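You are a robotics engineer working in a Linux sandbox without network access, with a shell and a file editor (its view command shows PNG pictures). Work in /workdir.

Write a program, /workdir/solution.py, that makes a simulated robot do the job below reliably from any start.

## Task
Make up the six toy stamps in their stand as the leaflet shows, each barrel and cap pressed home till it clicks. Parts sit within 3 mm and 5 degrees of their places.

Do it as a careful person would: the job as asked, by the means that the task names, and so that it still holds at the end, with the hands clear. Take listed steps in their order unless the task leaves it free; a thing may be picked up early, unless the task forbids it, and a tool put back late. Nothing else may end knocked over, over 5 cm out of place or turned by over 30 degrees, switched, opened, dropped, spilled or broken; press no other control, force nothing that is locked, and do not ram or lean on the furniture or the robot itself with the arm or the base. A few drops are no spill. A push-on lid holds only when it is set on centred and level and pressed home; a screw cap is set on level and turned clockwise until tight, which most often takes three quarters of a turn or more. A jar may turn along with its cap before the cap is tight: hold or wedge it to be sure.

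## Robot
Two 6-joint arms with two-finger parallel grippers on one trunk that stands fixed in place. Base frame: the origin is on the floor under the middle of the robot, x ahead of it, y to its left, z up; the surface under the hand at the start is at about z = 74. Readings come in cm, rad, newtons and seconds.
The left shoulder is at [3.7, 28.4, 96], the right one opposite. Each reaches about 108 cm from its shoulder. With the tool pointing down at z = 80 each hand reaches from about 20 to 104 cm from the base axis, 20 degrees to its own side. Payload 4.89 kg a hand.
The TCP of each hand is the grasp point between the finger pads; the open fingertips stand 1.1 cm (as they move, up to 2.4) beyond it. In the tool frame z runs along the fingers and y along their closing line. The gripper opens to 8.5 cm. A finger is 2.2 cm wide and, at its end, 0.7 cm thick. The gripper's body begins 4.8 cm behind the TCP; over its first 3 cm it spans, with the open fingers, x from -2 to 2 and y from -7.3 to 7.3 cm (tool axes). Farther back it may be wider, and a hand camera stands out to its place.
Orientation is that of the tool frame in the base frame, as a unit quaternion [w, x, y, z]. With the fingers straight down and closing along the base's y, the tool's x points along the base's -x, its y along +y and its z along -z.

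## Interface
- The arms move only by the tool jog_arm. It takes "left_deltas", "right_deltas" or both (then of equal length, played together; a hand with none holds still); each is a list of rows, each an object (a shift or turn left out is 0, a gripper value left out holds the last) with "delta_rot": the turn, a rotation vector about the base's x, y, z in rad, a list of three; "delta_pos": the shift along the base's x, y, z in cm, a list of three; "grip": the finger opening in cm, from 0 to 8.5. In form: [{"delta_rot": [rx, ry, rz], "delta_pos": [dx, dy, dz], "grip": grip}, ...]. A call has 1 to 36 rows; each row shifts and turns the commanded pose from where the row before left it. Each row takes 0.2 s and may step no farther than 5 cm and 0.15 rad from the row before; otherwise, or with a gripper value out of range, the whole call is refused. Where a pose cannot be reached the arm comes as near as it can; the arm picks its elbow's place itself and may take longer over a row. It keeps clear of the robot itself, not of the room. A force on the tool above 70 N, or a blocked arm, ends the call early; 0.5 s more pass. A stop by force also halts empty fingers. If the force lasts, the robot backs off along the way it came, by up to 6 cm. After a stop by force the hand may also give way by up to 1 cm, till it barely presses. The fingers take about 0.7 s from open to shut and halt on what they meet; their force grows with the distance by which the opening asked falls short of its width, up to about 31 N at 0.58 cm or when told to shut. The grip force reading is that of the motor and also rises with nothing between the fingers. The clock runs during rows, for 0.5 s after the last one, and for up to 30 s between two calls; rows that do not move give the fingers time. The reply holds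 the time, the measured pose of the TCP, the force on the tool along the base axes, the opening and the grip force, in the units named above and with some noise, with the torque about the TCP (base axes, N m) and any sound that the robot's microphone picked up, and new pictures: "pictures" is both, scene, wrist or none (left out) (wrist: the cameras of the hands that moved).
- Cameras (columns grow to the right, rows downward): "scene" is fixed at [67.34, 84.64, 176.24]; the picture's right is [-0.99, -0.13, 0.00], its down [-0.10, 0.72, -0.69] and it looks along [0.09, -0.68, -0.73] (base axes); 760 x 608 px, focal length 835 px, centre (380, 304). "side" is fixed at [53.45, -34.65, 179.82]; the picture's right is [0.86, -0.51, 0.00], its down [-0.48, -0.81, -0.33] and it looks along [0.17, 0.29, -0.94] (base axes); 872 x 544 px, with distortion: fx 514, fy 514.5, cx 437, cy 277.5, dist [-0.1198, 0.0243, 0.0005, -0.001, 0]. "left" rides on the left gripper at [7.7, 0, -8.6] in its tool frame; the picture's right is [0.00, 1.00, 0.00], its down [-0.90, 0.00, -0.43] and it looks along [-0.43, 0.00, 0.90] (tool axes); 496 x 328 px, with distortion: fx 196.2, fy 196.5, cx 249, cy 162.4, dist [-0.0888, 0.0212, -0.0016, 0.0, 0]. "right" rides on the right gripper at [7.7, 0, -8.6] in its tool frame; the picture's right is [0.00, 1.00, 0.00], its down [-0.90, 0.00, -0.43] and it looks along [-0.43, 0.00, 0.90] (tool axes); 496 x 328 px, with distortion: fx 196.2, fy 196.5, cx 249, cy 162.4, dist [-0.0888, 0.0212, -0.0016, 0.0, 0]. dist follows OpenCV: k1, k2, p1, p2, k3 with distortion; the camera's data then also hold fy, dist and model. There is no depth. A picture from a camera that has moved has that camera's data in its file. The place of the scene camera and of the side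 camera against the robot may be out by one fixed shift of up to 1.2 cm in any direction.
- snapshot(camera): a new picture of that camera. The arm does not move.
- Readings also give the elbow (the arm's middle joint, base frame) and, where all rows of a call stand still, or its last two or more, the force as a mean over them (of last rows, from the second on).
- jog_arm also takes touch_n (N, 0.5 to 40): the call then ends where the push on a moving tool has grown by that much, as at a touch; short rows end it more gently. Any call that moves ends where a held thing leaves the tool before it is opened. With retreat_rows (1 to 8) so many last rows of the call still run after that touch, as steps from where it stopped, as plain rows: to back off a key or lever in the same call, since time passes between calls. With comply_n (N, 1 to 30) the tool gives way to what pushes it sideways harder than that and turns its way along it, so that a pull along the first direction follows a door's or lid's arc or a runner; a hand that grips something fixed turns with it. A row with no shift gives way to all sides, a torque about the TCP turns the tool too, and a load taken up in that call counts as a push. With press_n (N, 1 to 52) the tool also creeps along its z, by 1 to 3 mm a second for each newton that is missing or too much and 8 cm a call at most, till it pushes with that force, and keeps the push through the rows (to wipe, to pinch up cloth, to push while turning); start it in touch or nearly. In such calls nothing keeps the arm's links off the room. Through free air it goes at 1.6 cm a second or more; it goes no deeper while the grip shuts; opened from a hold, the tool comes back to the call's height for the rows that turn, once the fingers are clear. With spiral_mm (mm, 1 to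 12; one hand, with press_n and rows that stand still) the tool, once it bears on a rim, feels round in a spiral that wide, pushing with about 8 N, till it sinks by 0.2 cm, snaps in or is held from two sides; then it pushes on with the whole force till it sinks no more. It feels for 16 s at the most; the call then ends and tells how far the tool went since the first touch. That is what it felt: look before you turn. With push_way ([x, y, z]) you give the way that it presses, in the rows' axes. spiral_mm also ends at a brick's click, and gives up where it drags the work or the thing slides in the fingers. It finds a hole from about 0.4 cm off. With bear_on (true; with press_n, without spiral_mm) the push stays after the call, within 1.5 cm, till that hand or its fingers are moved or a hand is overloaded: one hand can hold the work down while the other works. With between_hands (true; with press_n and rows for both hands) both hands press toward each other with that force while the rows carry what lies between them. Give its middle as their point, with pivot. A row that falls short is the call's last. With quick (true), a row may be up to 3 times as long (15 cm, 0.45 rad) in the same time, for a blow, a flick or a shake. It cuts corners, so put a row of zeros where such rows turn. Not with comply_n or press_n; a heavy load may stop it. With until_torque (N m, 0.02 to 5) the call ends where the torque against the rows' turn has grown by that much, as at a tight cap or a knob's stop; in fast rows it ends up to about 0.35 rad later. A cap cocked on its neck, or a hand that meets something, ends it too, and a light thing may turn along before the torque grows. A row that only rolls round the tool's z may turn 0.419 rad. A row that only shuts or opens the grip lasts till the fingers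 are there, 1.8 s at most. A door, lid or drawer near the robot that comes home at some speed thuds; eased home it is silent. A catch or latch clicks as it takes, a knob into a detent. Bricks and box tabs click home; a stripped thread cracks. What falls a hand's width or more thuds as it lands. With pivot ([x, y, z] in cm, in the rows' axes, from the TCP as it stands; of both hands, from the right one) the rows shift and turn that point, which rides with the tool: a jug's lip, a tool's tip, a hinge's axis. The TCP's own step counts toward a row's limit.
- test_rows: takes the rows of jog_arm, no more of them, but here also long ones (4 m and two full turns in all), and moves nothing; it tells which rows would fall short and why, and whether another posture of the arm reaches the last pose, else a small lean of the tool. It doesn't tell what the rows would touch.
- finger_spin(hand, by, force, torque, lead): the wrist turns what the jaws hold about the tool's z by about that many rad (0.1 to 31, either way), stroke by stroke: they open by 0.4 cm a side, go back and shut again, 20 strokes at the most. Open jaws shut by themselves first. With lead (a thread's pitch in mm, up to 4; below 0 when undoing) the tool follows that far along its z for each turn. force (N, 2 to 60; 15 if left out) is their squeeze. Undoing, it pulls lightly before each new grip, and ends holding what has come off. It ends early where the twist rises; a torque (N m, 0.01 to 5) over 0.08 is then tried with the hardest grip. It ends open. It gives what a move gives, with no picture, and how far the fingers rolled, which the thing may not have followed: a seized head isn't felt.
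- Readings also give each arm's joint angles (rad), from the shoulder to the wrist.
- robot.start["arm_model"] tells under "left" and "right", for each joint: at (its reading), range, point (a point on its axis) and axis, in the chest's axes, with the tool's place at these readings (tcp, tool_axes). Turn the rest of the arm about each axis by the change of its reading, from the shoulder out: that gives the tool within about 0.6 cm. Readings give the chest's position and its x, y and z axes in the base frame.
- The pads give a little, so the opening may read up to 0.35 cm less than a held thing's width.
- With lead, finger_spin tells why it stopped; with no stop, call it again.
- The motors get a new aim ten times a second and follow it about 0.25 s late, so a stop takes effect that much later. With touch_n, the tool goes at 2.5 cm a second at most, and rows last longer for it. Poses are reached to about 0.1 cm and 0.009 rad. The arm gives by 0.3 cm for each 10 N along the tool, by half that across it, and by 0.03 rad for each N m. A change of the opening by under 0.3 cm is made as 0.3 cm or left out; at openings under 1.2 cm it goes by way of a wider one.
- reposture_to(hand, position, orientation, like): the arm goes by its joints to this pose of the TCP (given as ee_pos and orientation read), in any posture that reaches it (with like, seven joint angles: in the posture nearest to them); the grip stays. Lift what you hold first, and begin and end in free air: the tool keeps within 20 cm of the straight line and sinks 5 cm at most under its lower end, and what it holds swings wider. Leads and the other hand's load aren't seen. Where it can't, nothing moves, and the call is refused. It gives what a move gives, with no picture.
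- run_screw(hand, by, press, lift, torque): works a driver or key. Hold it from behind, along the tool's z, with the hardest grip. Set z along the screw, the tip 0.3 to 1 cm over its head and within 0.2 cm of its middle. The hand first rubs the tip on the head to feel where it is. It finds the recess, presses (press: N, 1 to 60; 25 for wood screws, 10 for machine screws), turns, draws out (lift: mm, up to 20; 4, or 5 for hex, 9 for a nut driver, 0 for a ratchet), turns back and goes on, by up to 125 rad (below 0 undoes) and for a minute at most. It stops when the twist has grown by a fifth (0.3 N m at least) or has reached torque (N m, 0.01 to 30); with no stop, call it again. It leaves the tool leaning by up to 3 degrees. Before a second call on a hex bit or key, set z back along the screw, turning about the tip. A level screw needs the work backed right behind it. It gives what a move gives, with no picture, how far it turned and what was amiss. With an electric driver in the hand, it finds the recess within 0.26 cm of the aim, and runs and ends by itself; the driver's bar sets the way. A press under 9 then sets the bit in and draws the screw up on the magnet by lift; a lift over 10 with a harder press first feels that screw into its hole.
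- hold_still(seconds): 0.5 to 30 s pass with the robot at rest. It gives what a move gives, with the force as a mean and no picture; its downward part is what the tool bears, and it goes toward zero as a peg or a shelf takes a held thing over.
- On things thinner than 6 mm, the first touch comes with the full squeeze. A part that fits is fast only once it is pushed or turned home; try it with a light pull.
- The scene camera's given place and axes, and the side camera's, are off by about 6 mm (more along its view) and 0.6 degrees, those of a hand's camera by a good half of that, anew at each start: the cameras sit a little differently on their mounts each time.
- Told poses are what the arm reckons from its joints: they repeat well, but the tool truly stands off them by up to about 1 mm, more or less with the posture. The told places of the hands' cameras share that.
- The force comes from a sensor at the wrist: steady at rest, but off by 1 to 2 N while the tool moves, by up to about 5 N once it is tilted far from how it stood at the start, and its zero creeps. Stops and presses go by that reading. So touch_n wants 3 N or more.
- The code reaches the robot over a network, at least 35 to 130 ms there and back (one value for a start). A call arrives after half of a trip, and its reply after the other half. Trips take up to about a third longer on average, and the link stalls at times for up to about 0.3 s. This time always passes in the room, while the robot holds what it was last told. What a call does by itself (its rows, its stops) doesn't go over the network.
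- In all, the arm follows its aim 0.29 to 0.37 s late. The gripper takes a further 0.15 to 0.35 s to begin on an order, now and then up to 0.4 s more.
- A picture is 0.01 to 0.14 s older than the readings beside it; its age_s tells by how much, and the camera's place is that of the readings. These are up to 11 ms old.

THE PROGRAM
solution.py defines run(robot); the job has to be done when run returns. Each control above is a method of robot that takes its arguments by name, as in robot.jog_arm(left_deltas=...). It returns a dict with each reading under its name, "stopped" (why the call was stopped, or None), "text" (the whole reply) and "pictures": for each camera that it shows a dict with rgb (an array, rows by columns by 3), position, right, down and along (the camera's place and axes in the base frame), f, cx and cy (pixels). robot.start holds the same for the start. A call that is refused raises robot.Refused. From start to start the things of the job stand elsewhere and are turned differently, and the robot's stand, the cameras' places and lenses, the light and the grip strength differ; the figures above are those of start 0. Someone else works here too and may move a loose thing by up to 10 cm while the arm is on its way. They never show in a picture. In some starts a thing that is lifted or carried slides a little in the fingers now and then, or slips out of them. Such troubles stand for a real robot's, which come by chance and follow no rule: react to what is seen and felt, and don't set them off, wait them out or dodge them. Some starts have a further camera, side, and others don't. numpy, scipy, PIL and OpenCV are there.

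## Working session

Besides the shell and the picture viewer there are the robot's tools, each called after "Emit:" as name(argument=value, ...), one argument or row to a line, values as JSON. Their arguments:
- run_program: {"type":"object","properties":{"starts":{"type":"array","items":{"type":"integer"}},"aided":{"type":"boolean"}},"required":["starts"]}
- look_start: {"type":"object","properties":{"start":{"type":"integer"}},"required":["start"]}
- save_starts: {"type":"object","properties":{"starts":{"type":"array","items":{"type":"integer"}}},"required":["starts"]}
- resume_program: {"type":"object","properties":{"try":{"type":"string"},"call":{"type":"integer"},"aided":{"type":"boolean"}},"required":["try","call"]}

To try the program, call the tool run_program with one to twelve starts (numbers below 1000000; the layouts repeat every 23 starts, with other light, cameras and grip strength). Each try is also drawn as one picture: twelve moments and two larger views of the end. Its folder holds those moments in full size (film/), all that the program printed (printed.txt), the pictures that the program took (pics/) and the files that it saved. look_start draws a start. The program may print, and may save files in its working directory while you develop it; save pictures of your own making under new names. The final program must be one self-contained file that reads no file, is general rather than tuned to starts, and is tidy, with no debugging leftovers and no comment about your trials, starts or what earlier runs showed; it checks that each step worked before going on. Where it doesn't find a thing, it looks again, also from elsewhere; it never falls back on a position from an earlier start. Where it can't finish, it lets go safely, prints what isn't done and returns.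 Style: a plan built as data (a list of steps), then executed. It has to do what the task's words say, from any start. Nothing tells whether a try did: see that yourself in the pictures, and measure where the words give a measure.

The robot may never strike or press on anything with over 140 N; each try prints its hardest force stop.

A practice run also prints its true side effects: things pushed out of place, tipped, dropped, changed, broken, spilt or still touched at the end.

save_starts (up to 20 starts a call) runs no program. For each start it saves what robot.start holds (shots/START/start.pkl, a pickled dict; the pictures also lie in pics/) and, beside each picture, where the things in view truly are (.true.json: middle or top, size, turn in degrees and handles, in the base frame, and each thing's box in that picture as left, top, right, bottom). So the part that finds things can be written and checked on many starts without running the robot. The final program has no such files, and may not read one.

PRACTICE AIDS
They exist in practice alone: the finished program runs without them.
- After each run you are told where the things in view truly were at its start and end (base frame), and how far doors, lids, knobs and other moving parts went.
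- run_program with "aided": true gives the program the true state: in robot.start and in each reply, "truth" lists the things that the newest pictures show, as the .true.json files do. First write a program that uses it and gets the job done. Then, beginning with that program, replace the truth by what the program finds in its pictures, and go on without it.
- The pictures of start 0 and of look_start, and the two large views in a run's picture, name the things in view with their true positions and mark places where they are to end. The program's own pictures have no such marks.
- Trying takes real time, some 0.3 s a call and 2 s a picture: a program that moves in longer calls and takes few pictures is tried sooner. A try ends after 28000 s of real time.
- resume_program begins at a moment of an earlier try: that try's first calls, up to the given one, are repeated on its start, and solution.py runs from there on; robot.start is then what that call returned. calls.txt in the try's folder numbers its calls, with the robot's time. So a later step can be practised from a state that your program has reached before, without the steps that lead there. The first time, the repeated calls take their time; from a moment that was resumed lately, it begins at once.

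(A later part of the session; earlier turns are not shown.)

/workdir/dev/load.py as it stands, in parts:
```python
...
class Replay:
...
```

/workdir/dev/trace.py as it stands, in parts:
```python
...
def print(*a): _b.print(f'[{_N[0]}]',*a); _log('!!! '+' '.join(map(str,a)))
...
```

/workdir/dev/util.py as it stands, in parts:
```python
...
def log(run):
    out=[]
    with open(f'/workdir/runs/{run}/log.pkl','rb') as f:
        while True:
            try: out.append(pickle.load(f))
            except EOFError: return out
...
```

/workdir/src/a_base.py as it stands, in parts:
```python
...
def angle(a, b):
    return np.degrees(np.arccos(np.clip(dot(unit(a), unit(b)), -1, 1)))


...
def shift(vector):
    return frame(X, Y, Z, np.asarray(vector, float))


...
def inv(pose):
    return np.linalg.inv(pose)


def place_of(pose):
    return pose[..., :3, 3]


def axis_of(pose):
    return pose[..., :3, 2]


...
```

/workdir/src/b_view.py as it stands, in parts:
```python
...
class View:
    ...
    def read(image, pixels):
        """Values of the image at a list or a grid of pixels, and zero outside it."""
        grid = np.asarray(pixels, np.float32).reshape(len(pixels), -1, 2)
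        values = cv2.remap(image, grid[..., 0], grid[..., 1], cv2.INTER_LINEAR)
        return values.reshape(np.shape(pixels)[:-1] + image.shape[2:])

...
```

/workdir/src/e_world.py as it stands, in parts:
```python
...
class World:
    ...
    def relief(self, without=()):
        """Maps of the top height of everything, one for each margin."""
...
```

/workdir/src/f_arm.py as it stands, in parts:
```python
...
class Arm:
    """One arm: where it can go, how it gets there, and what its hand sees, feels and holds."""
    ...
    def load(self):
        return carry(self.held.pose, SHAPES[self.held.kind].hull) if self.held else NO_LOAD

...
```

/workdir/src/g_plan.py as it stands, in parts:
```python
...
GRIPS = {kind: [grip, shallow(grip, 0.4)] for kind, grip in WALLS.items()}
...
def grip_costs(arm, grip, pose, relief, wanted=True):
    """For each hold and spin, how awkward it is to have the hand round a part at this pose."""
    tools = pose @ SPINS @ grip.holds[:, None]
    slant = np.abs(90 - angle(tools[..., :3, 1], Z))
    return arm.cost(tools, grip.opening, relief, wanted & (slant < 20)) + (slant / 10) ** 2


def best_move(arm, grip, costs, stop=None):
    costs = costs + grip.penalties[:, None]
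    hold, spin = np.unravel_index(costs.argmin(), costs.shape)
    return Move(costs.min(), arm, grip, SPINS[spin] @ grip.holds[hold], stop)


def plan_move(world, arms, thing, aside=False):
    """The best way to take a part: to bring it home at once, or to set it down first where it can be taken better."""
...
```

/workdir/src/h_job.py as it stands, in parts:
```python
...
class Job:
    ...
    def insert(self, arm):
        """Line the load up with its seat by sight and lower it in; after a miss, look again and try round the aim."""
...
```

```bash
cd /workdir; cat dev/snap.py dev/t_find.py dev/hook_drop.py dev/load.py; ls runs | grep 019; ls dev; ls /workdir
```

```text
# snap.py run call...: replay the run's own program and save the world as it was just before each call
import sys,os; sys.path.insert(0,'/workdir/dev')
from util import *
import util
RUN=sys.argv[1]; CALLS=sorted(map(int,sys.argv[2:])); L=log(RUN)
os.makedirs(f'/tmp/snap_{RUN}',exist_ok=True); os.chdir(f'/tmp/snap_{RUN}')
src=open(f'/workdir/runs/{RUN}/solution.py').read().split('# ---- development recorder')[0]
exec(compile(src,'sol','exec'))
class R:
    class Refused(Exception): pass
    n=0; start=L[0][2]
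    def jog_arm(s,**k):
        s.n+=1
        if s.n in CALLS:
            pickle.dump((JOB[0].world,{a.name:(a.mount,a.grey) for a in JOB[0].arms}),open(f'/workdir/runs/{RUN}/snap{s.n}.pkl','wb'))
            if s.n==CALLS[-1]: sys.exit()
        if set(k)!=set(L[s.n][1]): print('diverged',s.n); sys.exit()
        return L[s.n][2]
JOB=[]; _i=Job.__init__
def init(s,r): _i(s,r); JOB.append(s)
Job.__init__=init
run(R())
exec(open('/workdir/dev/load.py').read())
np.set_printoptions(suppress=True,precision=2,linewidth=170)
def show(W,c): print('   ',[(t.kind,round(float(t.score),2),place_of(t.pose)[:2].round(1).tolist(),round(float(t.clarity),4),t.view is V) for t in W.things if t.colour==c])
for a in sys.argv[1:]:
    run,call,c=a.split(':'); W,M=pickle.load(open(f'/workdir/runs/{run}/snap{call}.pkl','rb')); r=log(run)[int(call)][2]; h=list(r['pictures'])[0]
    V=View(r['pictures'][h],tool(r,h),r[h+'_gripper_width'],M[h][0],W.mat,M[h][1]); print(a); show(W,c)
    ov=W.without_stand_paint(V)
    S=paint_spots(ov,MAT_Z+1.2)[c]
    for p in S:
        if 1:
            known=[t for t in W.things if t.colour==c and norm(np.cross(place_of(t.pose)-p,unit(p-place_of(V.pose))))<1.8]
            P=Patch(W.sight(ov,p,known),c,p,[o for o in S if o is not p]); g=recognise(P,W.footings(p),KINDS[W.built[c]:],[0.5, 0.5, LOCKED, LOCKED, LOCKED, 15])
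            print('  spot',p,'whole',round(P.whole,2),'clarity',round(P.whole**6/V.range_to(p),4),'known',len(known),{k:(round(float(s),2),place_of(q)[:2].round(1).tolist()) for k,(s,q) in g.items()})
    W.update(V,c); show(W,c)

# ---- development: lose the load now and then ----
_play2=Arm.play; _RNG=[]
def _drop(s,rows,**k):
    if not _RNG: _RNG.append(np.random.default_rng(int(s.robot.start['pictures']['scene']['rgb'].sum())))
    if s.held and len(rows)>=12 and not k and _RNG[0].random()<0.2:
        i=int(_RNG[0].uniform(0.25,0.95)*len(rows)); w=s.held.grip.width
        rows=[dict(r) for r in rows[:min(i+4,31)]]+[{},{},{'grip':w-SQUEEZE},{},{}]; rows[min(i,30)]['grip']=w+0.7
        _log(f'FORCED DROP {s.held.colour} {s.held.kind} row {i}')
    return _play2(s,rows,**k)
Arm.play=_drop
import sys; sys.path.insert(0,'/workdir/dev')
from util import *
import util, glob as _g
for _f in sorted(_g.glob('/workdir/src/[a-z]_*.py')): exec(compile(open(_f).read(),_f,'exec'))
MAT0=shift([80,-3,MAT_Z])
def views(run,mount=None,mat=MAT0):
    out=[];g={}
    for h,r,p in shots(run):
        v=View(p,tool(r,h),r[h+'_gripper_width'],MOUNT if mount is None else mount[h],mat,g.get(h)); g[h]=v.grey; v.hand=h; v.raw=p['rgb']; out.append(v)
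    return out
class Replay:
    class Refused(Exception): pass
    def __init__(s,run,at=0): s.L=log(run); s.start=s.L[0][2]; s.n=at
    def jog_arm(s,**k): s.n+=1; return s.L[s.n][2]
def bearings(run):
    import os
    f=f'/workdir/runs/{run}/bearings.pkl'
    if not os.path.exists(f):
        job=Job(Replay(run)); job.world.update=lambda *a:None; job.get_bearings()
        pickle.dump(({a.name:a.mount for a in job.arms},job.world.stand,job.world.mat,job.world.fixed),open(f,'wb'))
    return pickle.load(open(f,'rb'))
def calviews(run):
    """(call, view, truth) for all pictures of a run"""
    if run.startswith('005'):
        mounts,st,mat=pickle.load(open('/workdir/dev/cal2.pkl','rb'))[int(run.split('start')[1])]
    else: mounts,st,mat,_=bearings(run)
    g={}
    for i,(n,k,r) in enumerate(log(run)):
        for h,p in (r.get('pictures') or {}).items():
            if i and h in mounts:
                v=View(p,tool(r,h),r[h+'_gripper_width'],mounts[h],mat,g.get(h)); g[h]=v.grey; v.hand=h; v.raw=p['rgb']
                yield i,v,r.get('truth')
019_start300
019_start301
019_start303
019_start306
019_start307
019_start311
019_start313
019_start316
019_start319
019_start321
build.sh
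cal.pkl
cal2.pkl
calls.py
caps.pkl
collect.py
colstat.py
cupset.pkl
exp1.py
f0.pkl
f1.pkl
hand0.pkl
hand1.pkl
hand2.pkl
hand3.pkl
hook_drop.py
hook_stand.py
id0.pkl
id1.pkl
insp0.pkl
insp1.pkl
labels.pkl
labset.pkl
load.py
loads.py
mini.py
mk_hand.py
mk_hand2.py
mk_insp.py
mk_lab.py
old_shape.py
pics.py
rec.py
snap.py
t_cal.py
t_capbias.py
t_cl.py
t_cup.py
t_cup2.py
t_dbg.py
t_dead.py
t_dead2.py
t_find.py
t_hand0.py
t_hand1.py
t_hand10.py
t_hand2.py
t_hand3.py
t_hand4.py
t_hand5.py
t_hand6.py
t_hand7.py
t_hand8.py
t_hand9.py
t_hue.py
t_id.py
t_id2.py
t_ins.py
t_ins2.py
t_insp.py
t_lab.py
t_lab2.py
t_lab3.py
t_lab4.py
t_lab5.py
t_mem.py
t_plan.py
t_rec.py
t_shape.py
t_spots.py
t_tilt.py
t_world.py
t_world2.py
tr.sh
trace.py
util.py
dev
pics
runs
shots
solution.py
src
start0
v
```

```bash
cd /workdir; cat dev/trace.py dev/rec.py dev/tr.sh dev/pics.py; for r in runs/019*; do echo == $r; tail -n 4 $r/printed.txt | cut -c1-200; done
```

```text
# ---- development trace ----
import time as _t, builtins as _b
def _r(x,n=2): return np.round(np.array(x,float),n).tolist()
def _wrap(cls,name,say):
    f=getattr(cls,name)
    def g(s,*a,**k):
        out=f(s,*a,**k)
        try: m=say(s,out,*a,**k)
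        except Exception as e: m=repr(e)
        if m: _log(f'{name}: {m}')
        return out
    setattr(cls,name,g)
_N=[0]; _LOG=open('trace.txt','w')
def _log(m): _LOG.write(f'[{_N[0]}] {m}\n'); _LOG.flush()
def print(*a): _b.print(f'[{_N[0]}]',*a); _log('!!! '+' '.join(map(str,a)))
def _P(p): return f'{_r(place_of(p))} tilt {angle(axis_of(p),Z):.1f} ax {heading(axis_of(p)):.0f} x {heading(p[:3,0]):.1f}'
_play=Arm.play
def _pl(s,rows,**k):
    _N[0]+=1
    try: return _play(s,rows,**k)
    finally:
        r=s.reply; ex=[l[:75] for l in r['text'].split('\n') if not l.startswith(('left','right','chest','clock','picture'))]
        if 'touch_n' in k or 'press_n' in k or r['stopped'] or ex: _log(f"   {s.name} {k} z {s.tool[2,3]:.2f} F {r[s.name+'_ft_force']} w {s.opening} {ex}"[:330])
Arm.play=_pl
_wrap(Job,'get_bearings',lambda s,o,*a:f'stand {_P(s.world.stand)} mat {_P(s.world.mat)} things {len(s.world.things)}')
_wrap(Job,'find',lambda s,o,k,c:f'{c} {k} {o.score:.2f} {_P(o.pose)}')
_pm=plan_move
def plan_move(w,a,t,**k):
    m=_pm(w,a,t,**k); T=t.pose@m.hold
    lean=angle(axis_of(m.hold),-Z)*np.sign(np.cross(axis_of(m.hold),-Z)@m.hold[:3,1])
    _log(f'plan: {m.cost:.1f} {m.arm.name} w{m.grip.width}/{m.grip.opening}/{m.grip.penalties.min():.0f} lean {lean:.0f} tilt {angle(axis_of(T),-Z):.0f} roll {m.arm.roll(T):.0f} stop {None if m.stop is None else _r(place_of(m.stop),0)}'); return m
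_ex=Job.examine_load
def _e(s,arm,view):
    b=arm.held.pose; _ex(s,arm,view); a=arm.held.pose
    _log(f'load: {arm.held.colour} {arm.held.kind} d {_r(place_of(a)-place_of(b))} rot {_r(np.degrees(rotation_between(b,a)),1)} world {_P(view.tool@a)}')
Job.examine_load=_e
_wrap(Job,'find_seat',lambda s,o,arm,v:f'{_r(place_of(o)-place_of(s.world.seat(arm.held.colour)))}')
_wrap(Job,'inspect',lambda s,o,k,c:f'{c} {k} '+(f'None built {s.world.built[c]}' if o is None else _P(o)+f' off {_r(place_of(o)-place_of(s.world.seat(c))-Z*HOME[k])}'))
_wrap(Job,'fit',lambda s,o,k,c,*a:f'===== {c} {k} done t={s.arms[0].reply.get("clock")},{s.arms[1].reply.get("clock")} cpu {_t.process_time():.0f}')
_wrap(Job,'set_aside',lambda s,o,k,c:f'{c} {k}')
_wrap(Job,'true_up',lambda s,o,c,p:f'{c} {s.crookedness(c,p):.1f}')
_wrap(Job,'check_stand',lambda s,o:f'stand {_P(s.world.stand)} things {[(t.colour,t.kind,round(t.score,2)) for t in s.world.things]}'[:400])
_fs=fit_slab
def fit_slab(v,e,p,sp,r):
    o=_fs(v,e,p,sp,r)
    if len(v)>1: _log(f'   slab {_P(p)} -> {_P(o[0])} share {o[1]:.2f}')
    return o

# ---- development recorder ----
import pickle as _pk
class _Rec:
    def __init__(s, robot):
        s.r = robot; s.Refused = robot.Refused; s.start = robot.start
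        s.f = open('log.pkl', 'wb'); s.put('start', {}, robot.start); s.n = 0
    def put(s, name, kw, r):
        _pk.dump((name, kw, r), s.f); s.f.flush()
    def __getattr__(s, name):
        def call(**kw):
            r = getattr(s.r, name)(**kw); s.n += 1; s.put(name, kw, r); return r
        return call
_run = run
def run(robot):
    _run(_Rec(robot))
#!/bin/bash
# tr.sh run from to
sed -e 's/stopped in row/row/; s/(left hand)//; s/(right hand)//; s/: the force on the tool changed by as much[^"'"'"']*//' /workdir/runs/$1/trace.txt | awk -v a=$2 -v b=$3 -F'[][]' '$2>=a && $2<=b' | cut -c1-${4:-190}
import sys; sys.path.insert(0,'/workdir/dev')
from util import *
ims=[]
for a in sys.argv[1:]:
    run,calls=a.split(':'); L=log(run)
    for i in calls.split(','):
        r=L[int(i)][2]; ims.append(list(r['pictures'].values())[0]['rgb'])
sheet(ims,3 if len(ims)>4 else 2,'/workdir/v/a.png',1 if len(ims)>4 else 1.4)
== runs/019_start300
[294] fit the orange cap: there is no room to take the orange cap
[307] fit the orange cap: there is no room to take the orange cap
[347] fit the orange cap: the orange cap was not found
[347] Not done: fit the orange cap; fit the yellow cap; fit the green cup; fit the blue cup; fit the purple cup; fit the green barrel; fit the blue barrel; fit the purple barrel; fit the green cap; fi
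== runs/019_start301
[418] fit the blue cap: the blue cap is no longer between the fingers
[455] fit the blue cap: the blue cap was not found
[475] fit the blue cap: the blue cap is no longer between the fingers
[568] All six stamps are made up.
== runs/019_start303
[580] fit the blue cap: the blue cap is no longer between the fingers
[634] fit the blue cap: the blue cap was not found
[666] fit the blue cap: the blue cap is no longer between the fingers
[728] All six stamps are made up.
== runs/019_start306
[654] fit the purple cap: the purple cap was not found
[690] fit the purple cap: the purple cap was not found
[726] fit the purple cap: the purple cap was not found
[726] Not done: fit the purple cap; check the red stamp; check the orange stamp; check the yellow stamp; check the green stamp; check the blue stamp; check the purple stamp
== runs/019_start307
[206] fit the orange barrel: there is no room to take the orange barrel
[219] fit the orange barrel: there is no room to take the orange barrel
[232] fit the orange barrel: there is no room to take the orange barrel
[233] Not done: fit the orange barrel; fit the yellow barrel; fit the red cap; fit the orange cap; fit the yellow cap; fit the green cup; fit the blue cup; fit the purple cup; fit the green barrel; fi
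== runs/019_start311
[275] fit the orange barrel: two looks at the orange barrel did not agree
[317] fit the orange barrel: the orange barrel was not found
[357] fit the orange barrel: the orange barrel was not found
[357] Not done: fit the orange barrel; fit the yellow barrel; fit the red cap; fit the orange cap; fit the yellow cap; fit the green cup; fit the blue cup; fit the purple cup; fit the green barrel; fi
== runs/019_start313
[399] fit the purple barrel: the purple barrel is no longer between the fingers
[438] fit the purple barrel: the purple barrel was not found
[468] fit the purple barrel: the purple barrel is no longer between the fingers
[587] All six stamps are made up.
== runs/019_start316
[254] fit the purple cup: the purple cup is no longer between the fingers
[433] All six stamps are made up.
== runs/019_start319
[267] fit the orange cup: the orange cup was not found
[309] fit the orange cup: the orange cup was not found
[353] fit the orange cup: the orange cup was not found
[353] Not done: fit the orange cup; fit the yellow cup; fit the red barrel; fit the orange barrel; fit the yellow barrel; fit the red cap; fit the orange cap; fit the yellow cap; fit the green cup; fi
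== runs/019_start321
[324] fit the yellow cap: there is no room to take the yellow cap
[341] fit the yellow cap: two looks at the yellow cap did not agree
[357] fit the yellow cap: there is no room to take the yellow cap
[358] Not done: fit the yellow cap; fit the green cup; fit the blue cup; fit the purple cup; fit the green barrel; fit the blue barrel; fit the purple barrel; fit the green cap; fit the blue cap; fit 
```

```bash
cd /workdir; for s in 300 321 307 306; do echo == $s; grep -n '!!!\|FORCED\|find:' runs/019_start$s/trace.txt | tail -n 12 | cut -c1-150; done
```

```text
== 300
88:[252] find: orange cap 0.72 [94.08, 4.75, 75.29] tilt 180.0 ax 71 x -180.0
89:[252] !!! fit the orange cap: there is no room to take the orange cap
94:[265] find: orange cap 0.74 [94.06, 4.75, 75.29] tilt 180.0 ax -125 x -180.0
95:[265] !!! fit the orange cap: there is no room to take the orange cap
100:[281] find: orange cap 0.74 [94.1, 4.75, 75.29] tilt 180.0 ax -172 x -180.0
101:[281] !!! fit the orange cap: there is no room to take the orange cap
106:[294] find: orange cap 0.71 [94.06, 4.75, 75.29] tilt 180.0 ax 65 x -180.0
107:[294] !!! fit the orange cap: there is no room to take the orange cap
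112:[307] find: orange cap 0.75 [94.1, 4.72, 75.29] tilt 180.0 ax -93 x -180.0
113:[307] !!! fit the orange cap: there is no room to take the orange cap
118:[347] !!! fit the orange cap: the orange cap was not found
119:[347] !!! Not done: fit the orange cap; fit the yellow cap; fit the green cup; fit the blue cup; fit the purple cup; fit the green barrel; fit the
== 321
102:[275] FORCED DROP yellow cap row 10
103:[276] !!! fit the yellow cap: the yellow cap is no longer between the fingers
109:[293] find: yellow cap 0.67 [87.48, -4.88, 75.24] tilt 175.0 ax -132 x 179.9
110:[293] !!! fit the yellow cap: there is no room to take the yellow cap
115:[308] find: yellow cap 0.68 [87.46, -4.84, 75.18] tilt 174.7 ax 104 x -179.9
116:[308] !!! fit the yellow cap: there is no room to take the yellow cap
121:[324] find: yellow cap 0.69 [87.45, -4.93, 75.2] tilt 174.9 ax -133 x 179.8
122:[324] !!! fit the yellow cap: there is no room to take the yellow cap
127:[341] !!! fit the yellow cap: two looks at the yellow cap did not agree
132:[357] find: yellow cap 0.80 [87.47, -4.85, 75.16] tilt 174.8 ax 111 x -179.9
133:[357] !!! fit the yellow cap: there is no room to take the yellow cap
134:[358] !!! Not done: fit the yellow cap; fit the green cup; fit the blue cup; fit the purple cup; fit the green barrel; fit the blue barrel; fit th
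== 307
54:[165] !!! fit the orange barrel: the green cap is no longer between the fingers
59:[179] find: orange barrel 0.81 [88.1, 6.48, 76.18] tilt 93.4 ax -68 x 112.0
60:[179] !!! fit the orange barrel: there is no room to take the orange barrel
65:[193] find: orange barrel 0.85 [88.15, 6.49, 76.18] tilt 93.4 ax -67 x 113.2
66:[193] !!! fit the orange barrel: there is no room to take the orange barrel
71:[206] find: orange barrel 0.92 [88.13, 6.49, 76.18] tilt 93.4 ax -67 x 112.7
72:[206] !!! fit the orange barrel: there is no room to take the orange barrel
77:[219] find: orange barrel 0.79 [88.11, 6.5, 76.18] tilt 93.4 ax -68 x 112.4
78:[219] !!! fit the orange barrel: there is no room to take the orange barrel
83:[232] find: orange barrel 0.83 [88.13, 6.51, 76.18] tilt 93.4 ax -67 x 113.3
84:[232] !!! fit the orange barrel: there is no room to take the orange barrel
85:[233] !!! Not done: fit the orange barrel; fit the yellow barrel; fit the red cap; fit the orange cap; fit the yellow cap; fit the green cup; fit t
== 306
188:[496] find: blue cap 0.92 [71.96, 5.48, 75.29] tilt 0.0 ax -17 x -130.7
199:[522] find: purple cap 0.91 [79.43, 3.22, 75.29] tilt 0.0 ax -14 x -63.2
202:[527] FORCED DROP purple cap row 8
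203:[528] !!! fit the purple cap: the purple cap is no longer between the fingers
208:[567] !!! fit the purple cap: the purple cap was not found
213:[603] !!! fit the purple cap: the purple cap was not found
218:[617] find: purple cap 0.75 [80.05, -5.7, 78.02] tilt 2.0 ax -137 x -54.7
219:[617] !!! fit the purple cap: there is no room to take the purple cap
224:[654] !!! fit the purple cap: the purple cap was not found
229:[690] !!! fit the purple cap: the purple cap was not found
234:[726] !!! fit the purple cap: the purple cap was not found
235:[726] !!! Not done: fit the purple cap; check the red stamp; check the orange stamp; check the yellow stamp; check the green stamp; check the blue
```

```bash
cd /workdir; export OMP_NUM_THREADS=1; (python dev/snap.py 019_start300 253; python dev/snap.py 019_start307 180) >/dev/null 2>&1 & (python dev/snap.py 019_start321 294; python dev/snap.py 019_start306 528 618) > /dev/null 2>&1; wait; ls runs/019*/snap*; cat dev/util.py | head -40
```

```text
runs/019_start300/snap253.pkl
runs/019_start306/snap528.pkl
runs/019_start306/snap618.pkl
runs/019_start307/snap180.pkl
runs/019_start321/snap294.pkl
import numpy as np, cv2, json, pickle, glob
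from PIL import Image
def K(p): return np.array([[p['f'],0,p['cx']],[0,p.get('fy',p['f']),p['cy']],[0,0,1.]])
def D(p): return np.array(p.get('dist',[0,0,0,0,0]),float)
def Rc(p): return np.array([p['right'],p['down'],p['along']],float)
def rays(p,uv):
    uv=np.array(uv,float).reshape(-1,1,2)
    n=cv2.undistortPointsIter(uv,K(p),D(p),None,None,(3,30,1e-9)).reshape(-1,2)
    return np.c_[n,np.ones(len(n))]@Rc(p)
def onz(p,uv,z):
    d=rays(p,uv); o=np.array(p['position']); return o+d*((z-o[2])/d[:,2:3])
def proj(p,X):
    c=(np.array(X,float).reshape(-1,3)-p['position'])@Rc(p).T
    return cv2.projectPoints(c,np.zeros(3),np.zeros(3),K(p),D(p))[0].reshape(-1,2)
def tri(obs):
    A=np.zeros((3,3));b=np.zeros(3)
    for p,uv in obs:
        d=rays(p,uv)[0];d/=np.linalg.norm(d);M=np.eye(3)-np.outer(d,d);A+=M;b+=M@p['position']
    return np.linalg.solve(A,b)
def load(png):
    p=json.load(open(png[:-4]+'.json')); p={k:(np.array(v) if isinstance(v,list) else v) for k,v in p.items()}
    p['rgb']=np.array(Image.open(png).convert('RGB')); return p
def start(i): return pickle.load(open(f'/workdir/shots/{i}/start.pkl','rb'))
def truth(i):
    T={}
    for f in glob.glob(f'/workdir/shots/{i}/pics/*.true.json'):
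        for t in json.load(open(f))['things']: T[t['name']]=t
    return T
def sheet(ims,cols,path,scale=1):
    ims=[Image.fromarray(m) if isinstance(m,np.ndarray) else m for m in ims]
    if scale!=1: ims=[m.resize((int(m.width*scale),int(m.height*scale)),Image.LANCZOS) for m in ims]
    w=max(m.width for m in ims);h=max(m.height for m in ims)
    W=Image.new('RGB',(w*cols,h*((len(ims)+cols-1)//cols)))
    for i,m in enumerate(ims): W.paste(m,(w*(i%cols),h*(i//cols)))
    W.save(path)
def plane(p,o,ex,ey,w,h,s):
    u,v=np.meshgrid(np.arange(w)/s,np.arange(h)/s)
    X=np.array(o)+u[...,None]*np.array(ex)+v[...,None]*np.array(ey)
    c=(X-p['position'])@Rc(p).T; z=np.maximum(c[...,2],1e-3); x=c[...,0]/z;y=c[...,1]/z;r=x*x+y*y;d=D(p)
    k=1+d[0]*r+d[1]*r*r
```

```bash
cd /workdir; cat > dev/t_room.py <<'E'
exec(open('/workdir/dev/load.py').read())
import time
np.set_printoptions(suppress=True,precision=2,linewidth=170)
for a in sys.argv[1:]:
    run,call,c,k=a.split(':'); W,M=pickle.load(open(f'/workdir/runs/{run}/snap{call}.pkl','rb'))
    rob=Replay(run); arms=[Arm(rob,n,W) for n in ('left','right')]
    T=max([t for t in W.things if t.colour==c and t.kind==k],key=lambda t:t.score)
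    print(a,place_of(T.pose),'rel stand',place_of(inv(W.stand)@T.pose),'built',list(W.built.values()))
    rel=W.relief([T])
    for i,g in enumerate(GRIPS[k]):
        print('  ',i,[[round(float(best_move(arm,g2,grip_costs(arm,g2,T.pose,rel)).cost),1) for arm in arms] for g2 in [g._replace(holds=g.holds@shift(X*d)) for d in (0,-0.6,0.6)]])
    t=time.time()
    try: m=plan_move(W,arms,T); print('  plan',round(m.cost,1),m.arm.name,None if m.stop is None else (place_of(m.stop),angle(axis_of(m.stop),Z)),round(time.time()-t,1))
    except NoRoom as e: print('  ',e,round(time.time()-t,1))
E
OMP_NUM_THREADS=1 python dev/t_room.py 019_start300:253:orange:cap 019_start321:294:yellow:cap 019_start307:180:orange:barrel 019_start306:618:purple:cap
```

```text
019_start300:253:orange:cap [94.08  4.75 75.29] rel stand [ 9.43  4.55 -2.01] built [3, 2, 2, 0, 0, 0]
   0 [[3.8, inf], [3.4, inf], [4.4, inf]]
   1 [[7.7, inf], [7.3, 8.7], [7.9, inf]]
   there is no room to take the orange cap 4.1
019_start321:294:yellow:cap [87.48 -4.88 75.24] rel stand [ 7.71 -0.09 -2.06] built [3, 3, 2, 0, 0, 0]
   0 [[4.7, 3.9], [4.8, 3.7], [9.1, 8.1]]
   1 [[8.7, 7.9], [8.8, 7.7], [13.1, 12.1]]
   there is no room to take the yellow cap 2.0
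019_start307:180:orange:barrel [88.1   6.48 76.18] rel stand [ 8.4   6.37 -1.12] built [2, 1, 1, 0, 0, 0]
   0 [[inf, inf], [inf, inf], [inf, inf]]
   1 [[inf, inf], [inf, inf], [inf, inf]]
   2 [[inf, inf], [6.2, 7.1], [7.1, inf]]
   3 [[inf, inf], [10.2, 11.1], [11.1, inf]]
   4 [[inf, inf], [inf, inf], [inf, inf]]
   5 [[inf, inf], [inf, inf], [inf, inf]]
   there is no room to take the orange barrel 1.5
019_start306:618:purple:cap [80.05 -5.7  78.02] rel stand [0.31 4.15 0.72] built [3, 3, 3, 3, 3, 2]
   0 [[inf, inf], [inf, inf], [inf, inf]]
   1 [[inf, inf], [inf, inf], [inf, inf]]
   there is no room to take the purple cap 1.3
```

```bash
cd /workdir; cat dev/t_ins.py | head -30; cat > dev/t_vant.py <<'E'
import re,sys,glob,numpy as np
from collections import Counter
C=Counter()
for f in glob.glob('/workdir/runs/01[78]_*/trace.txt'):
    load=None
    for l in open(f):
        m=re.search(r'load: (\w+) (\w+) .* world \[(.*?)\]',l)
        if m: load=(m[1],m[2],np.array(eval(m[3])))
        m=re.search(r'inspect: (\w+) (\w+) \[(.*?)\]',l)
        if m and load and (m[1],m[2])==load[:2]:
            d=load[2]-np.array(eval(m[3])); C[(m[2],round(float(np.hypot(*d[:2]))/1.5)*1.5,round(float(d[2])))]+=1; load=None
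for k in sorted(C): print(k,C[k])
E
python dev/t_vant.py
```

```text
import sys,re; sys.path.insert(0,'/workdir/dev')
from util import *
np.set_printoptions(suppress=True,precision=2,linewidth=200)
HOMEZ={'cup':77.5,'barrel':79.55,'cap':81.7}; R={}
for run in sys.argv[1:]:
    L=log(run); cur=None; A=[]
    for line in open(f'/workdir/runs/{run}/trace.txt'):
        m=re.match(r'\[(\d+)\] load: (\w+) (\w+) d .* world (\[.*?\]) tilt',line)
        if m:
            r=L[int(m[1])][2]; h=list(r['pictures'])[0]; cur=dict(run=run,call=m[1],k=m[3],c=m[2],goal=HOMEZ[m[3]]+r[h+'_ee_pos'][2]-eval(m[4])[2],z=[]); A.append(cur); continue
        m=re.match(r"\[(\d+)\]\s+\w+ \{'(touch|press)_n': (\d+).*?\} z (\S+)",line)
        if m and cur: cur['z'].append((m[2][0]+m[3]+('*' if 'snap' in line else ''),round(float(m[4])-cur['goal'],2)))
        if 'inspect' in line or '!!!' in line: cur=None
    for a,b in zip(A,A[1:]+[None]):
        again=b and (a['k'],a['c'])==(b['k'],b['c'])
        z=[v for n,v in a['z'] if n.rstrip('*') in('t4','t6')]
        if again or not z or any('p' in n for n,_ in a['z']): print(run,a['call'],a['c'],a['k'],a['z'],'again' if again else '')
        else: R.setdefault(a['k'],[]).append(z[-1])
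for k in R: print(k,len(R[k]),np.percentile(R[k],[0,5,25,50,75,95,100]))
('barrel', 1.5, 6) 40
('barrel', 3.0, 6) 25
('barrel', 4.5, 3) 7
('barrel', 4.5, 4) 5
('barrel', 6.0, 3) 17
('barrel', 6.0, 4) 21
('barrel', 7.5, 4) 5
('cap', 0.0, 6) 1
('cap', 1.5, 4) 2
('cap', 1.5, 6) 7
('cap', 1.5, 9) 1
('cap', 3.0, 3) 29
('cap', 3.0, 4) 63
('cap', 3.0, 6) 4
('cap', 4.5, 3) 3
('cap', 4.5, 4) 6
('cap', 4.5, 6) 1
('cap', 6.0, 3) 1
('cap', 6.0, 4) 2
('cup', 0.0, 6) 1
('cup', 1.5, 6) 21
('cup', 3.0, 3) 18
('cup', 3.0, 4) 41
('cup', 3.0, 6) 24
('cup', 4.5, 3) 4
('cup', 4.5, 4) 9
('cup', 6.0, 4) 2
```

```bash
cd /workdir; for s in 319 311; do echo == $s; grep '!!!\|FORCED\|find:\|check_stand' runs/019_start$s/trace.txt | tail -n 16 | cut -c1-110; done; cat dev/calls.py; python - <<'E'
import sys; sys.path.insert(0,'/workdir/dev')
from util import *
for run,a,b in (('019_start319',60,135),('019_start311',140,235),('019_start306',528,620)):
    L=log(run); print(run,[(i,np.round(L[i][2][list(L[i][2]['pictures'])[0]+'_ee_pos']).astype(int).tolist()) for i in range(a,b) if L[i][2].get('pictures')])
E
```

```text
== 319
[87] find: orange cup 0.83 [72.57, 23.01, 75.5] tilt 0.0 ax -136 x 0.0
[92] FORCED DROP orange cup row 8
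[93] !!! fit the orange cup: the orange cup is no longer between the fingers
[102] check_stand: stand [84.76, -4.8, 77.3] tilt 0.0 ax 0 x -0.3 things [('orange', 'cap', np.float64(0.88)),
[137] !!! fit the orange cup: the orange cup was not found
[145] check_stand: stand [84.67, -4.77, 77.3] tilt 0.0 ax 0 x 0.1 things [('purple', 'cap', np.float64(0.69)),
[179] !!! fit the orange cup: the orange cup was not found
[187] check_stand: stand [84.67, -4.78, 77.3] tilt 0.0 ax 0 x 0.2 things [('yellow', 'cup', np.float64(0.84)),
[223] !!! fit the orange cup: the orange cup was not found
[231] check_stand: stand [84.67, -4.79, 77.3] tilt 0.0 ax 0 x 0.2 things [('yellow', 'cup', np.float64(0.84)),
[267] !!! fit the orange cup: the orange cup was not found
[275] check_stand: stand [84.67, -4.77, 77.3] tilt 0.0 ax 0 x 0.1 things [('yellow', 'cup', np.float64(0.84)),
[309] !!! fit the orange cup: the orange cup was not found
[317] check_stand: stand [84.67, -4.77, 77.3] tilt 0.0 ax 0 x 0.2 things [('yellow', 'cup', np.float64(0.84)),
[353] !!! fit the orange cup: the orange cup was not found
[353] !!! Not done: fit the orange cup; fit the yellow cup; fit the red barrel; fit the orange barrel; fit the
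== 311
[129] find: orange barrel 0.92 [63.72, -7.62, 76.12] tilt 97.6 ax -166 x 14.9
[134] FORCED DROP orange barrel row 29
[135] !!! fit the orange barrel: the orange barrel is no longer between the fingers
[144] check_stand: stand [79.71, -4.86, 77.3] tilt 0.0 ax 0 x -0.2 things [('purple', 'cap', np.float64(0.65))
[178] !!! fit the orange barrel: the orange barrel was not found
[186] check_stand: stand [79.71, -4.88, 77.3] tilt 0.0 ax 0 x -0.3 things [('purple', 'cap', np.float64(0.65))
[218] !!! fit the orange barrel: the orange barrel was not found
[226] check_stand: stand [79.71, -4.87, 77.3] tilt 0.0 ax 0 x -0.3 things [('purple', 'cap', np.float64(0.65))
[258] !!! fit the orange barrel: the orange barrel was not found
[266] check_stand: stand [79.7, -4.87, 77.3] tilt 0.0 ax 0 x -0.3 things [('purple', 'cap', np.float64(0.65)),
[275] !!! fit the orange barrel: two looks at the orange barrel did not agree
[284] check_stand: stand [79.68, -4.82, 77.3] tilt 0.0 ax 0 x -0.2 things [('purple', 'cap', np.float64(0.65))
[317] !!! fit the orange barrel: the orange barrel was not found
[325] check_stand: stand [79.71, -4.85, 77.3] tilt 0.0 ax 0 x -0.2 things [('purple', 'cap', np.float64(0.65))
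[357] !!! fit the orange barrel: the orange barrel was not found
[357] !!! Not done: fit the orange barrel; fit the yellow barrel; fit the red cap; fit the orange cap; fit the
import sys; sys.path.insert(0,'/workdir/dev')
from util import *
L=log(sys.argv[1]); key=sys.argv[4].split(',') if len(sys.argv)>4 else []
for i in range(int(sys.argv[2]),int(sys.argv[3])+1):
    n,k,r=L[i]; h='left' if 'left_deltas' in k else 'right'
    tr=[(t['name'][:3]+t['name'].split()[-1],t['centre'],t.get('tilt')) for t in r.get('truth') or [] if any(t['name'].startswith(q.split(':')[0]) and t['name'].endswith(q.split(':')[1]) for q in key)] if r.get('pictures') else ''
    print(i,h[0],len(k[h+'_deltas']),r[h+'_ee_pos'],r[h+'_ft_force'],r[h+'_gripper_width'],[l[:60] for l in r['text'].split('\n') if not l.startswith(('left','right','chest','clock','picture'))],tr)
019_start319 [(62, [81, 22, 85]), (64, [81, 22, 83]), (69, [89, 4, 83]), (77, [90, 3, 86]), (85, [87, 3, 87]), (87, [74, 24, 85]), (89, [73, 23, 83]), (96, [84, -4, 88]), (98, [83, -5, 88]), (100, [83, -5, 88]), (102, [77, -5, 88]), (104, [87, -3, 87]), (107, [90, -28, 85]), (110, [72, 41, 85]), (112, [69, 4, 84]), (114, [70, 35, 95]), (116, [70, 16, 95]), (118, [70, -3, 95]), (120, [84, -1, 95]), (122, [87, 16, 95]), (124, [87, 35, 95]), (127, [70, -35, 95]), (129, [70, -16, 95]), (131, [70, 3, 95]), (133, [84, 1, 95])]
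019_start311 [(140, [78, -5, 88]), (142, [79, -6, 88]), (144, [72, -5, 88]), (146, [84, -5, 88]), (148, [86, -10, 88]), (150, [85, -13, 88]), (152, [94, -20, 84]), (155, [70, 35, 95]), (157, [70, 16, 95]), (159, [70, -3, 95]), (161, [84, -1, 95]), (163, [87, 16, 95]), (165, [87, 35, 95]), (168, [70, -35, 95]), (170, [70, -16, 95]), (172, [70, 3, 95]), (174, [84, 1, 95]), (176, [87, -16, 95]), (178, [87, -35, 95]), (180, [79, -4, 88]), (182, [78, -5, 88]), (184, [79, -6, 88]), (186, [72, -5, 88]), (188, [82, -4, 88]), (190, [84, -11, 88]), (192, [93, -18, 84]), (195, [63, 38, 95]), (197, [63, 19, 95]), (199, [63, 0, 95]), (201, [80, 0, 95]), (203, [80, 19, 95]), (205, [80, 38, 95]), (208, [63, -38, 95]), (210, [63, -19, 95]), (212, [63, 0, 95]), (214, [80, 0, 95]), (216, [80, -19, 95]), (218, [80, -38, 95]), (220, [79, -4, 88]), (222, [78, -5, 88]), (224, [79, -6, 88]), (226, [72, -5, 88]), (228, [83, -6, 88]), (230, [82, -13, 88]), (232, [92, -20, 84])]
019_start306 [(531, [79, -9, 88]), (533, [78, -10, 88]), (535, [79, -11, 88]), (537, [72, -10, 88]), (539, [78, -16, 89]), (541, [98, -10, 82]), (544, [70, 35, 95]), (546, [70, 16, 95]), (548, [70, -3, 95]), (550, [84, -1, 95]), (552, [87, 16, 95]), (554, [87, 35, 95]), (557, [70, -35, 95]), (559, [70, -16, 95]), (561, [70, 3, 95]), (563, [84, 1, 95]), (565, [87, -16, 95]), (567, [87, -35, 95]), (569, [79, -9, 88]), (571, [78, -10, 88]), (573, [79, -11, 88]), (575, [72, -10, 88]), (577, [76, -15, 90]), (580, [63, 38, 95]), (582, [63, 19, 95]), (584, [63, 0, 95]), (586, [80, 0, 95]), (588, [80, 19, 95]), (590, [80, 38, 95]), (593, [63, -38, 95]), (595, [63, -19, 95]), (597, [63, 0, 95]), (599, [80, 0, 95]), (601, [80, -19, 95]), (603, [80, -38, 95]), (605, [79, -9, 88]), (607, [78, -10, 88]), (609, [79, -11, 88]), (611, [72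, -10, 88]), (613, [76, -17, 89]), (615, [80, -7, 87]), (617, [81, -5, 87])]
```

```bash
cd /workdir; export OMP_NUM_THREADS=1; (python dev/snap.py 019_start319 96 104 107 110 112 147 ) >/dev/null 2>&1 & (python dev/snap.py 019_start311 138 146 148 150 152 188; python dev/snap.py 019_start306 531 539 577 615) > /dev/null 2>&1; wait; python dev/pics.py 019_start319:104,107,112 019_start311:146,148,150 019_start306:539,615,617
```

```text
(no output)
```

View /workdir/v/a.png

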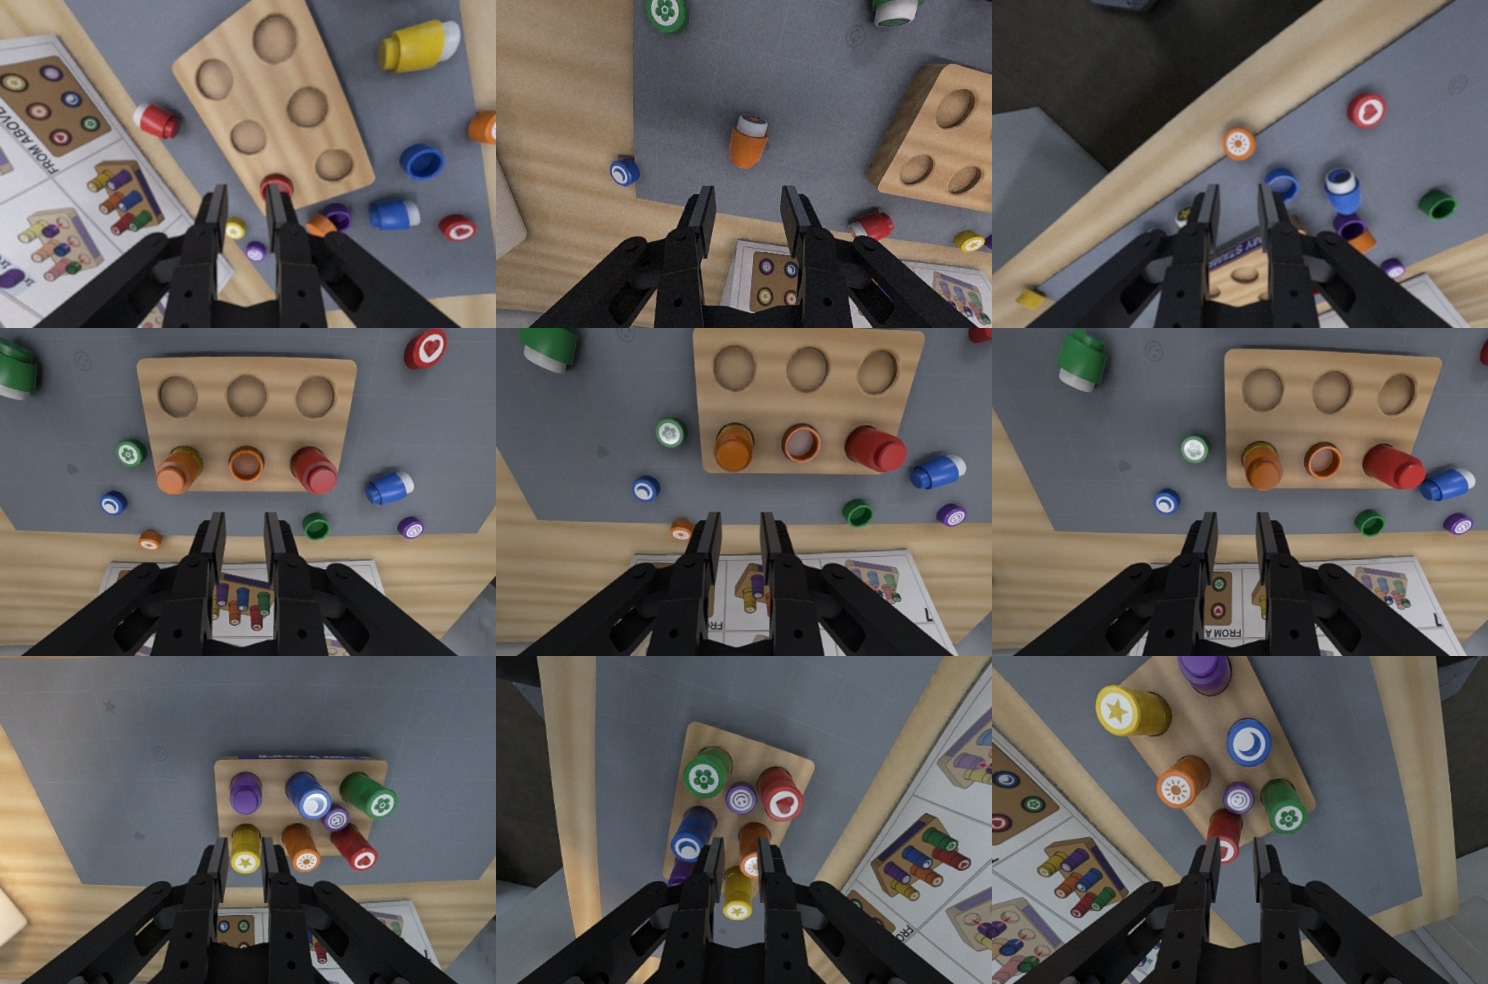

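```bash
cd /workdir; cat > dev/t_drops.py <<'E'
import sys,re,glob; sys.path.insert(0,'/workdir/dev')
from util import *
for f in sorted(glob.glob('/workdir/runs/0[12]*/trace.txt')):
    run=f.split('/')[-2]; T=open(f).read().split('\n'); L=None
    st=re.search(r'get_bearings: stand (\[.*?\])','\n'.join(T))
    for i,l in enumerate(T):
        if 'no longer' in l and not any('FORCED' in x for x in T[max(0,i-3):i]):
            try: L=L or log(run)
            except Exception: continue
            n=int(l[1:l.index(']')]); k=L[n][1]; h='left' if 'left_deltas' in k else 'right'
            j=n
            while not (len(L[j][1].get(h+'_deltas',[]))==2 and 'grip' in L[j][1][h+'_deltas'][0]): j-=1
            p=np.array(L[n][2][h+'_ee_pos']); 
            print(run,l.split(': the')[1][:16],'calls',n-j,'t',round(L[n][2]['clock']-L[j][2]['clock'],1),'rel',(p-eval(st[1])).round(0),'from',(np.array(L[j][2][h+'_ee_pos'])-eval(st[1])).round(0)[:2])
E
python dev/t_drops.py
```

```text
013_start4  green barrel is calls 3 t 4.8 rel [  2. -37.   5.] from [  3. -46.]Traceback (most recent call last):
  File "/workdir/dev/t_drops.py", line 14, in <module>
    print(run,l.split(': the')[1][:16],'calls',n-j,'t',round(L[n][2]['clock']-L[j][2]['clock'],1),'rel',(p-eval(st[1])).round(0),'from',(np.array(L[j][2][h+'_ee_pos'])-eval(st[1])).round(0)[:2])
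                                                                                                                ~~^^^
TypeError: 'NoneType' object is not subscriptable
```

```bash
cd /workdir; sed -i "s/    st=re.search(r'get_bearings.*/&\n    if not st: continue/" dev/t_drops.py; python dev/t_drops.py
```

```text
013_start4  green barrel is calls 3 t 4.8 rel [  2. -37.   5.] from [  3. -46.]
```

```bash
cd /workdir; ls runs | cut -c1-3 | uniq -c | tr '\n' ' '; echo; ls runs/017_* | head -20; grep -h "no longer" runs/01[3-8]_*/printed.txt | cut -c1-100; grep -h get_bear runs/018*/trace.txt | head -2
```

```text
      1 003       1 004      12 005       1 006       1 007       1 008       1 009       1 010       1 011       1 012       4 013       4 014      12 015       9 016      10 017      10 018      10 019 
runs/017_start123:
bearings.pkl
calls.txt
film
film.png
log.pkl
pics
printed.txt
solution.py
trace.txt

runs/017_start131:
bearings.pkl
calls.txt
film
film.png
log.pkl
pics
printed.txt
solution.py
[333] green barrel: the green barrel is no longer between the fingers
[381] fit the purple barrel: the purple barrel is no longer between the fingers
[687] fit the blue cap: the blue cap is no longer between the fingers
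[147] fit the yellow barrel: the yellow barrel is no longer between the fingers
[72] fit the orange cup: the orange cup is no longer between the fingers
[227] fit the green cup: the green cup is no longer between the fingers
[264] fit the purple cup: the purple cup is no longer between the fingers
[147] fit the yellow barrel: the yellow barrel is no longer between the fingers
[231] fit the yellow cap: the yellow cap is no longer between the fingers
[472] fit the green cap: the green cap is no longer between the fingers
```

```bash
cd /workdir; grep -m1 -h "bearings" runs/018*/trace.txt runs/015*/trace.txt| head -3 | cut -c1-150; python - <<'E'
import re
s=open('/workdir/dev/t_drops.py').read()
s=s.replace("st=re.search(r'get_bearings: stand (\\[.*?\\])','\\n'.join(T))","st=re.search(r'slab (\\[.*?\\])','\\n'.join(T))")
open('/workdir/dev/t_drops.py','w').write(s)
E
python dev/t_drops.py
```

```text
016_start14  blue cap is no  calls 2 t 5.1 rel [  4. -15.  12.] from [  9. -25.]
016_start15  yellow barrel i calls 2 t 4.9 rel [  9. -25.   7.] from [ 13. -30.]
016_start18  orange cup is n calls 6 t 8.8 rel [4. 0. 6.] from [-2. 14.]
017_start166  green cup is no calls 10 t 17.4 rel [ 0.  5. 11.] from [ 5. 24.]
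017_start166  purple cup is n calls 2 t 3.3 rel [-6.  5.  8.] from [-9. 12.]
018_start236  yellow barrel i calls 2 t 6.0 rel [ -9. -18.   7.] from [  7. -37.]
018_start240  yellow cap is n calls 2 t 4.0 rel [ 6. 11. 12.] from [ 5. 21.]
018_start240  green cap is no calls 2 t 4.6 rel [ -6. -11.  12.] from [-14. -29.]
019_start303  purple barrel i calls 1 t 1.6 rel [-12. -34.   7.] from [-12. -34.]
019_start306  blue cup is no  calls 2 t 3.9 rel [-5. 11.  9.] from [-14.  26.]
```

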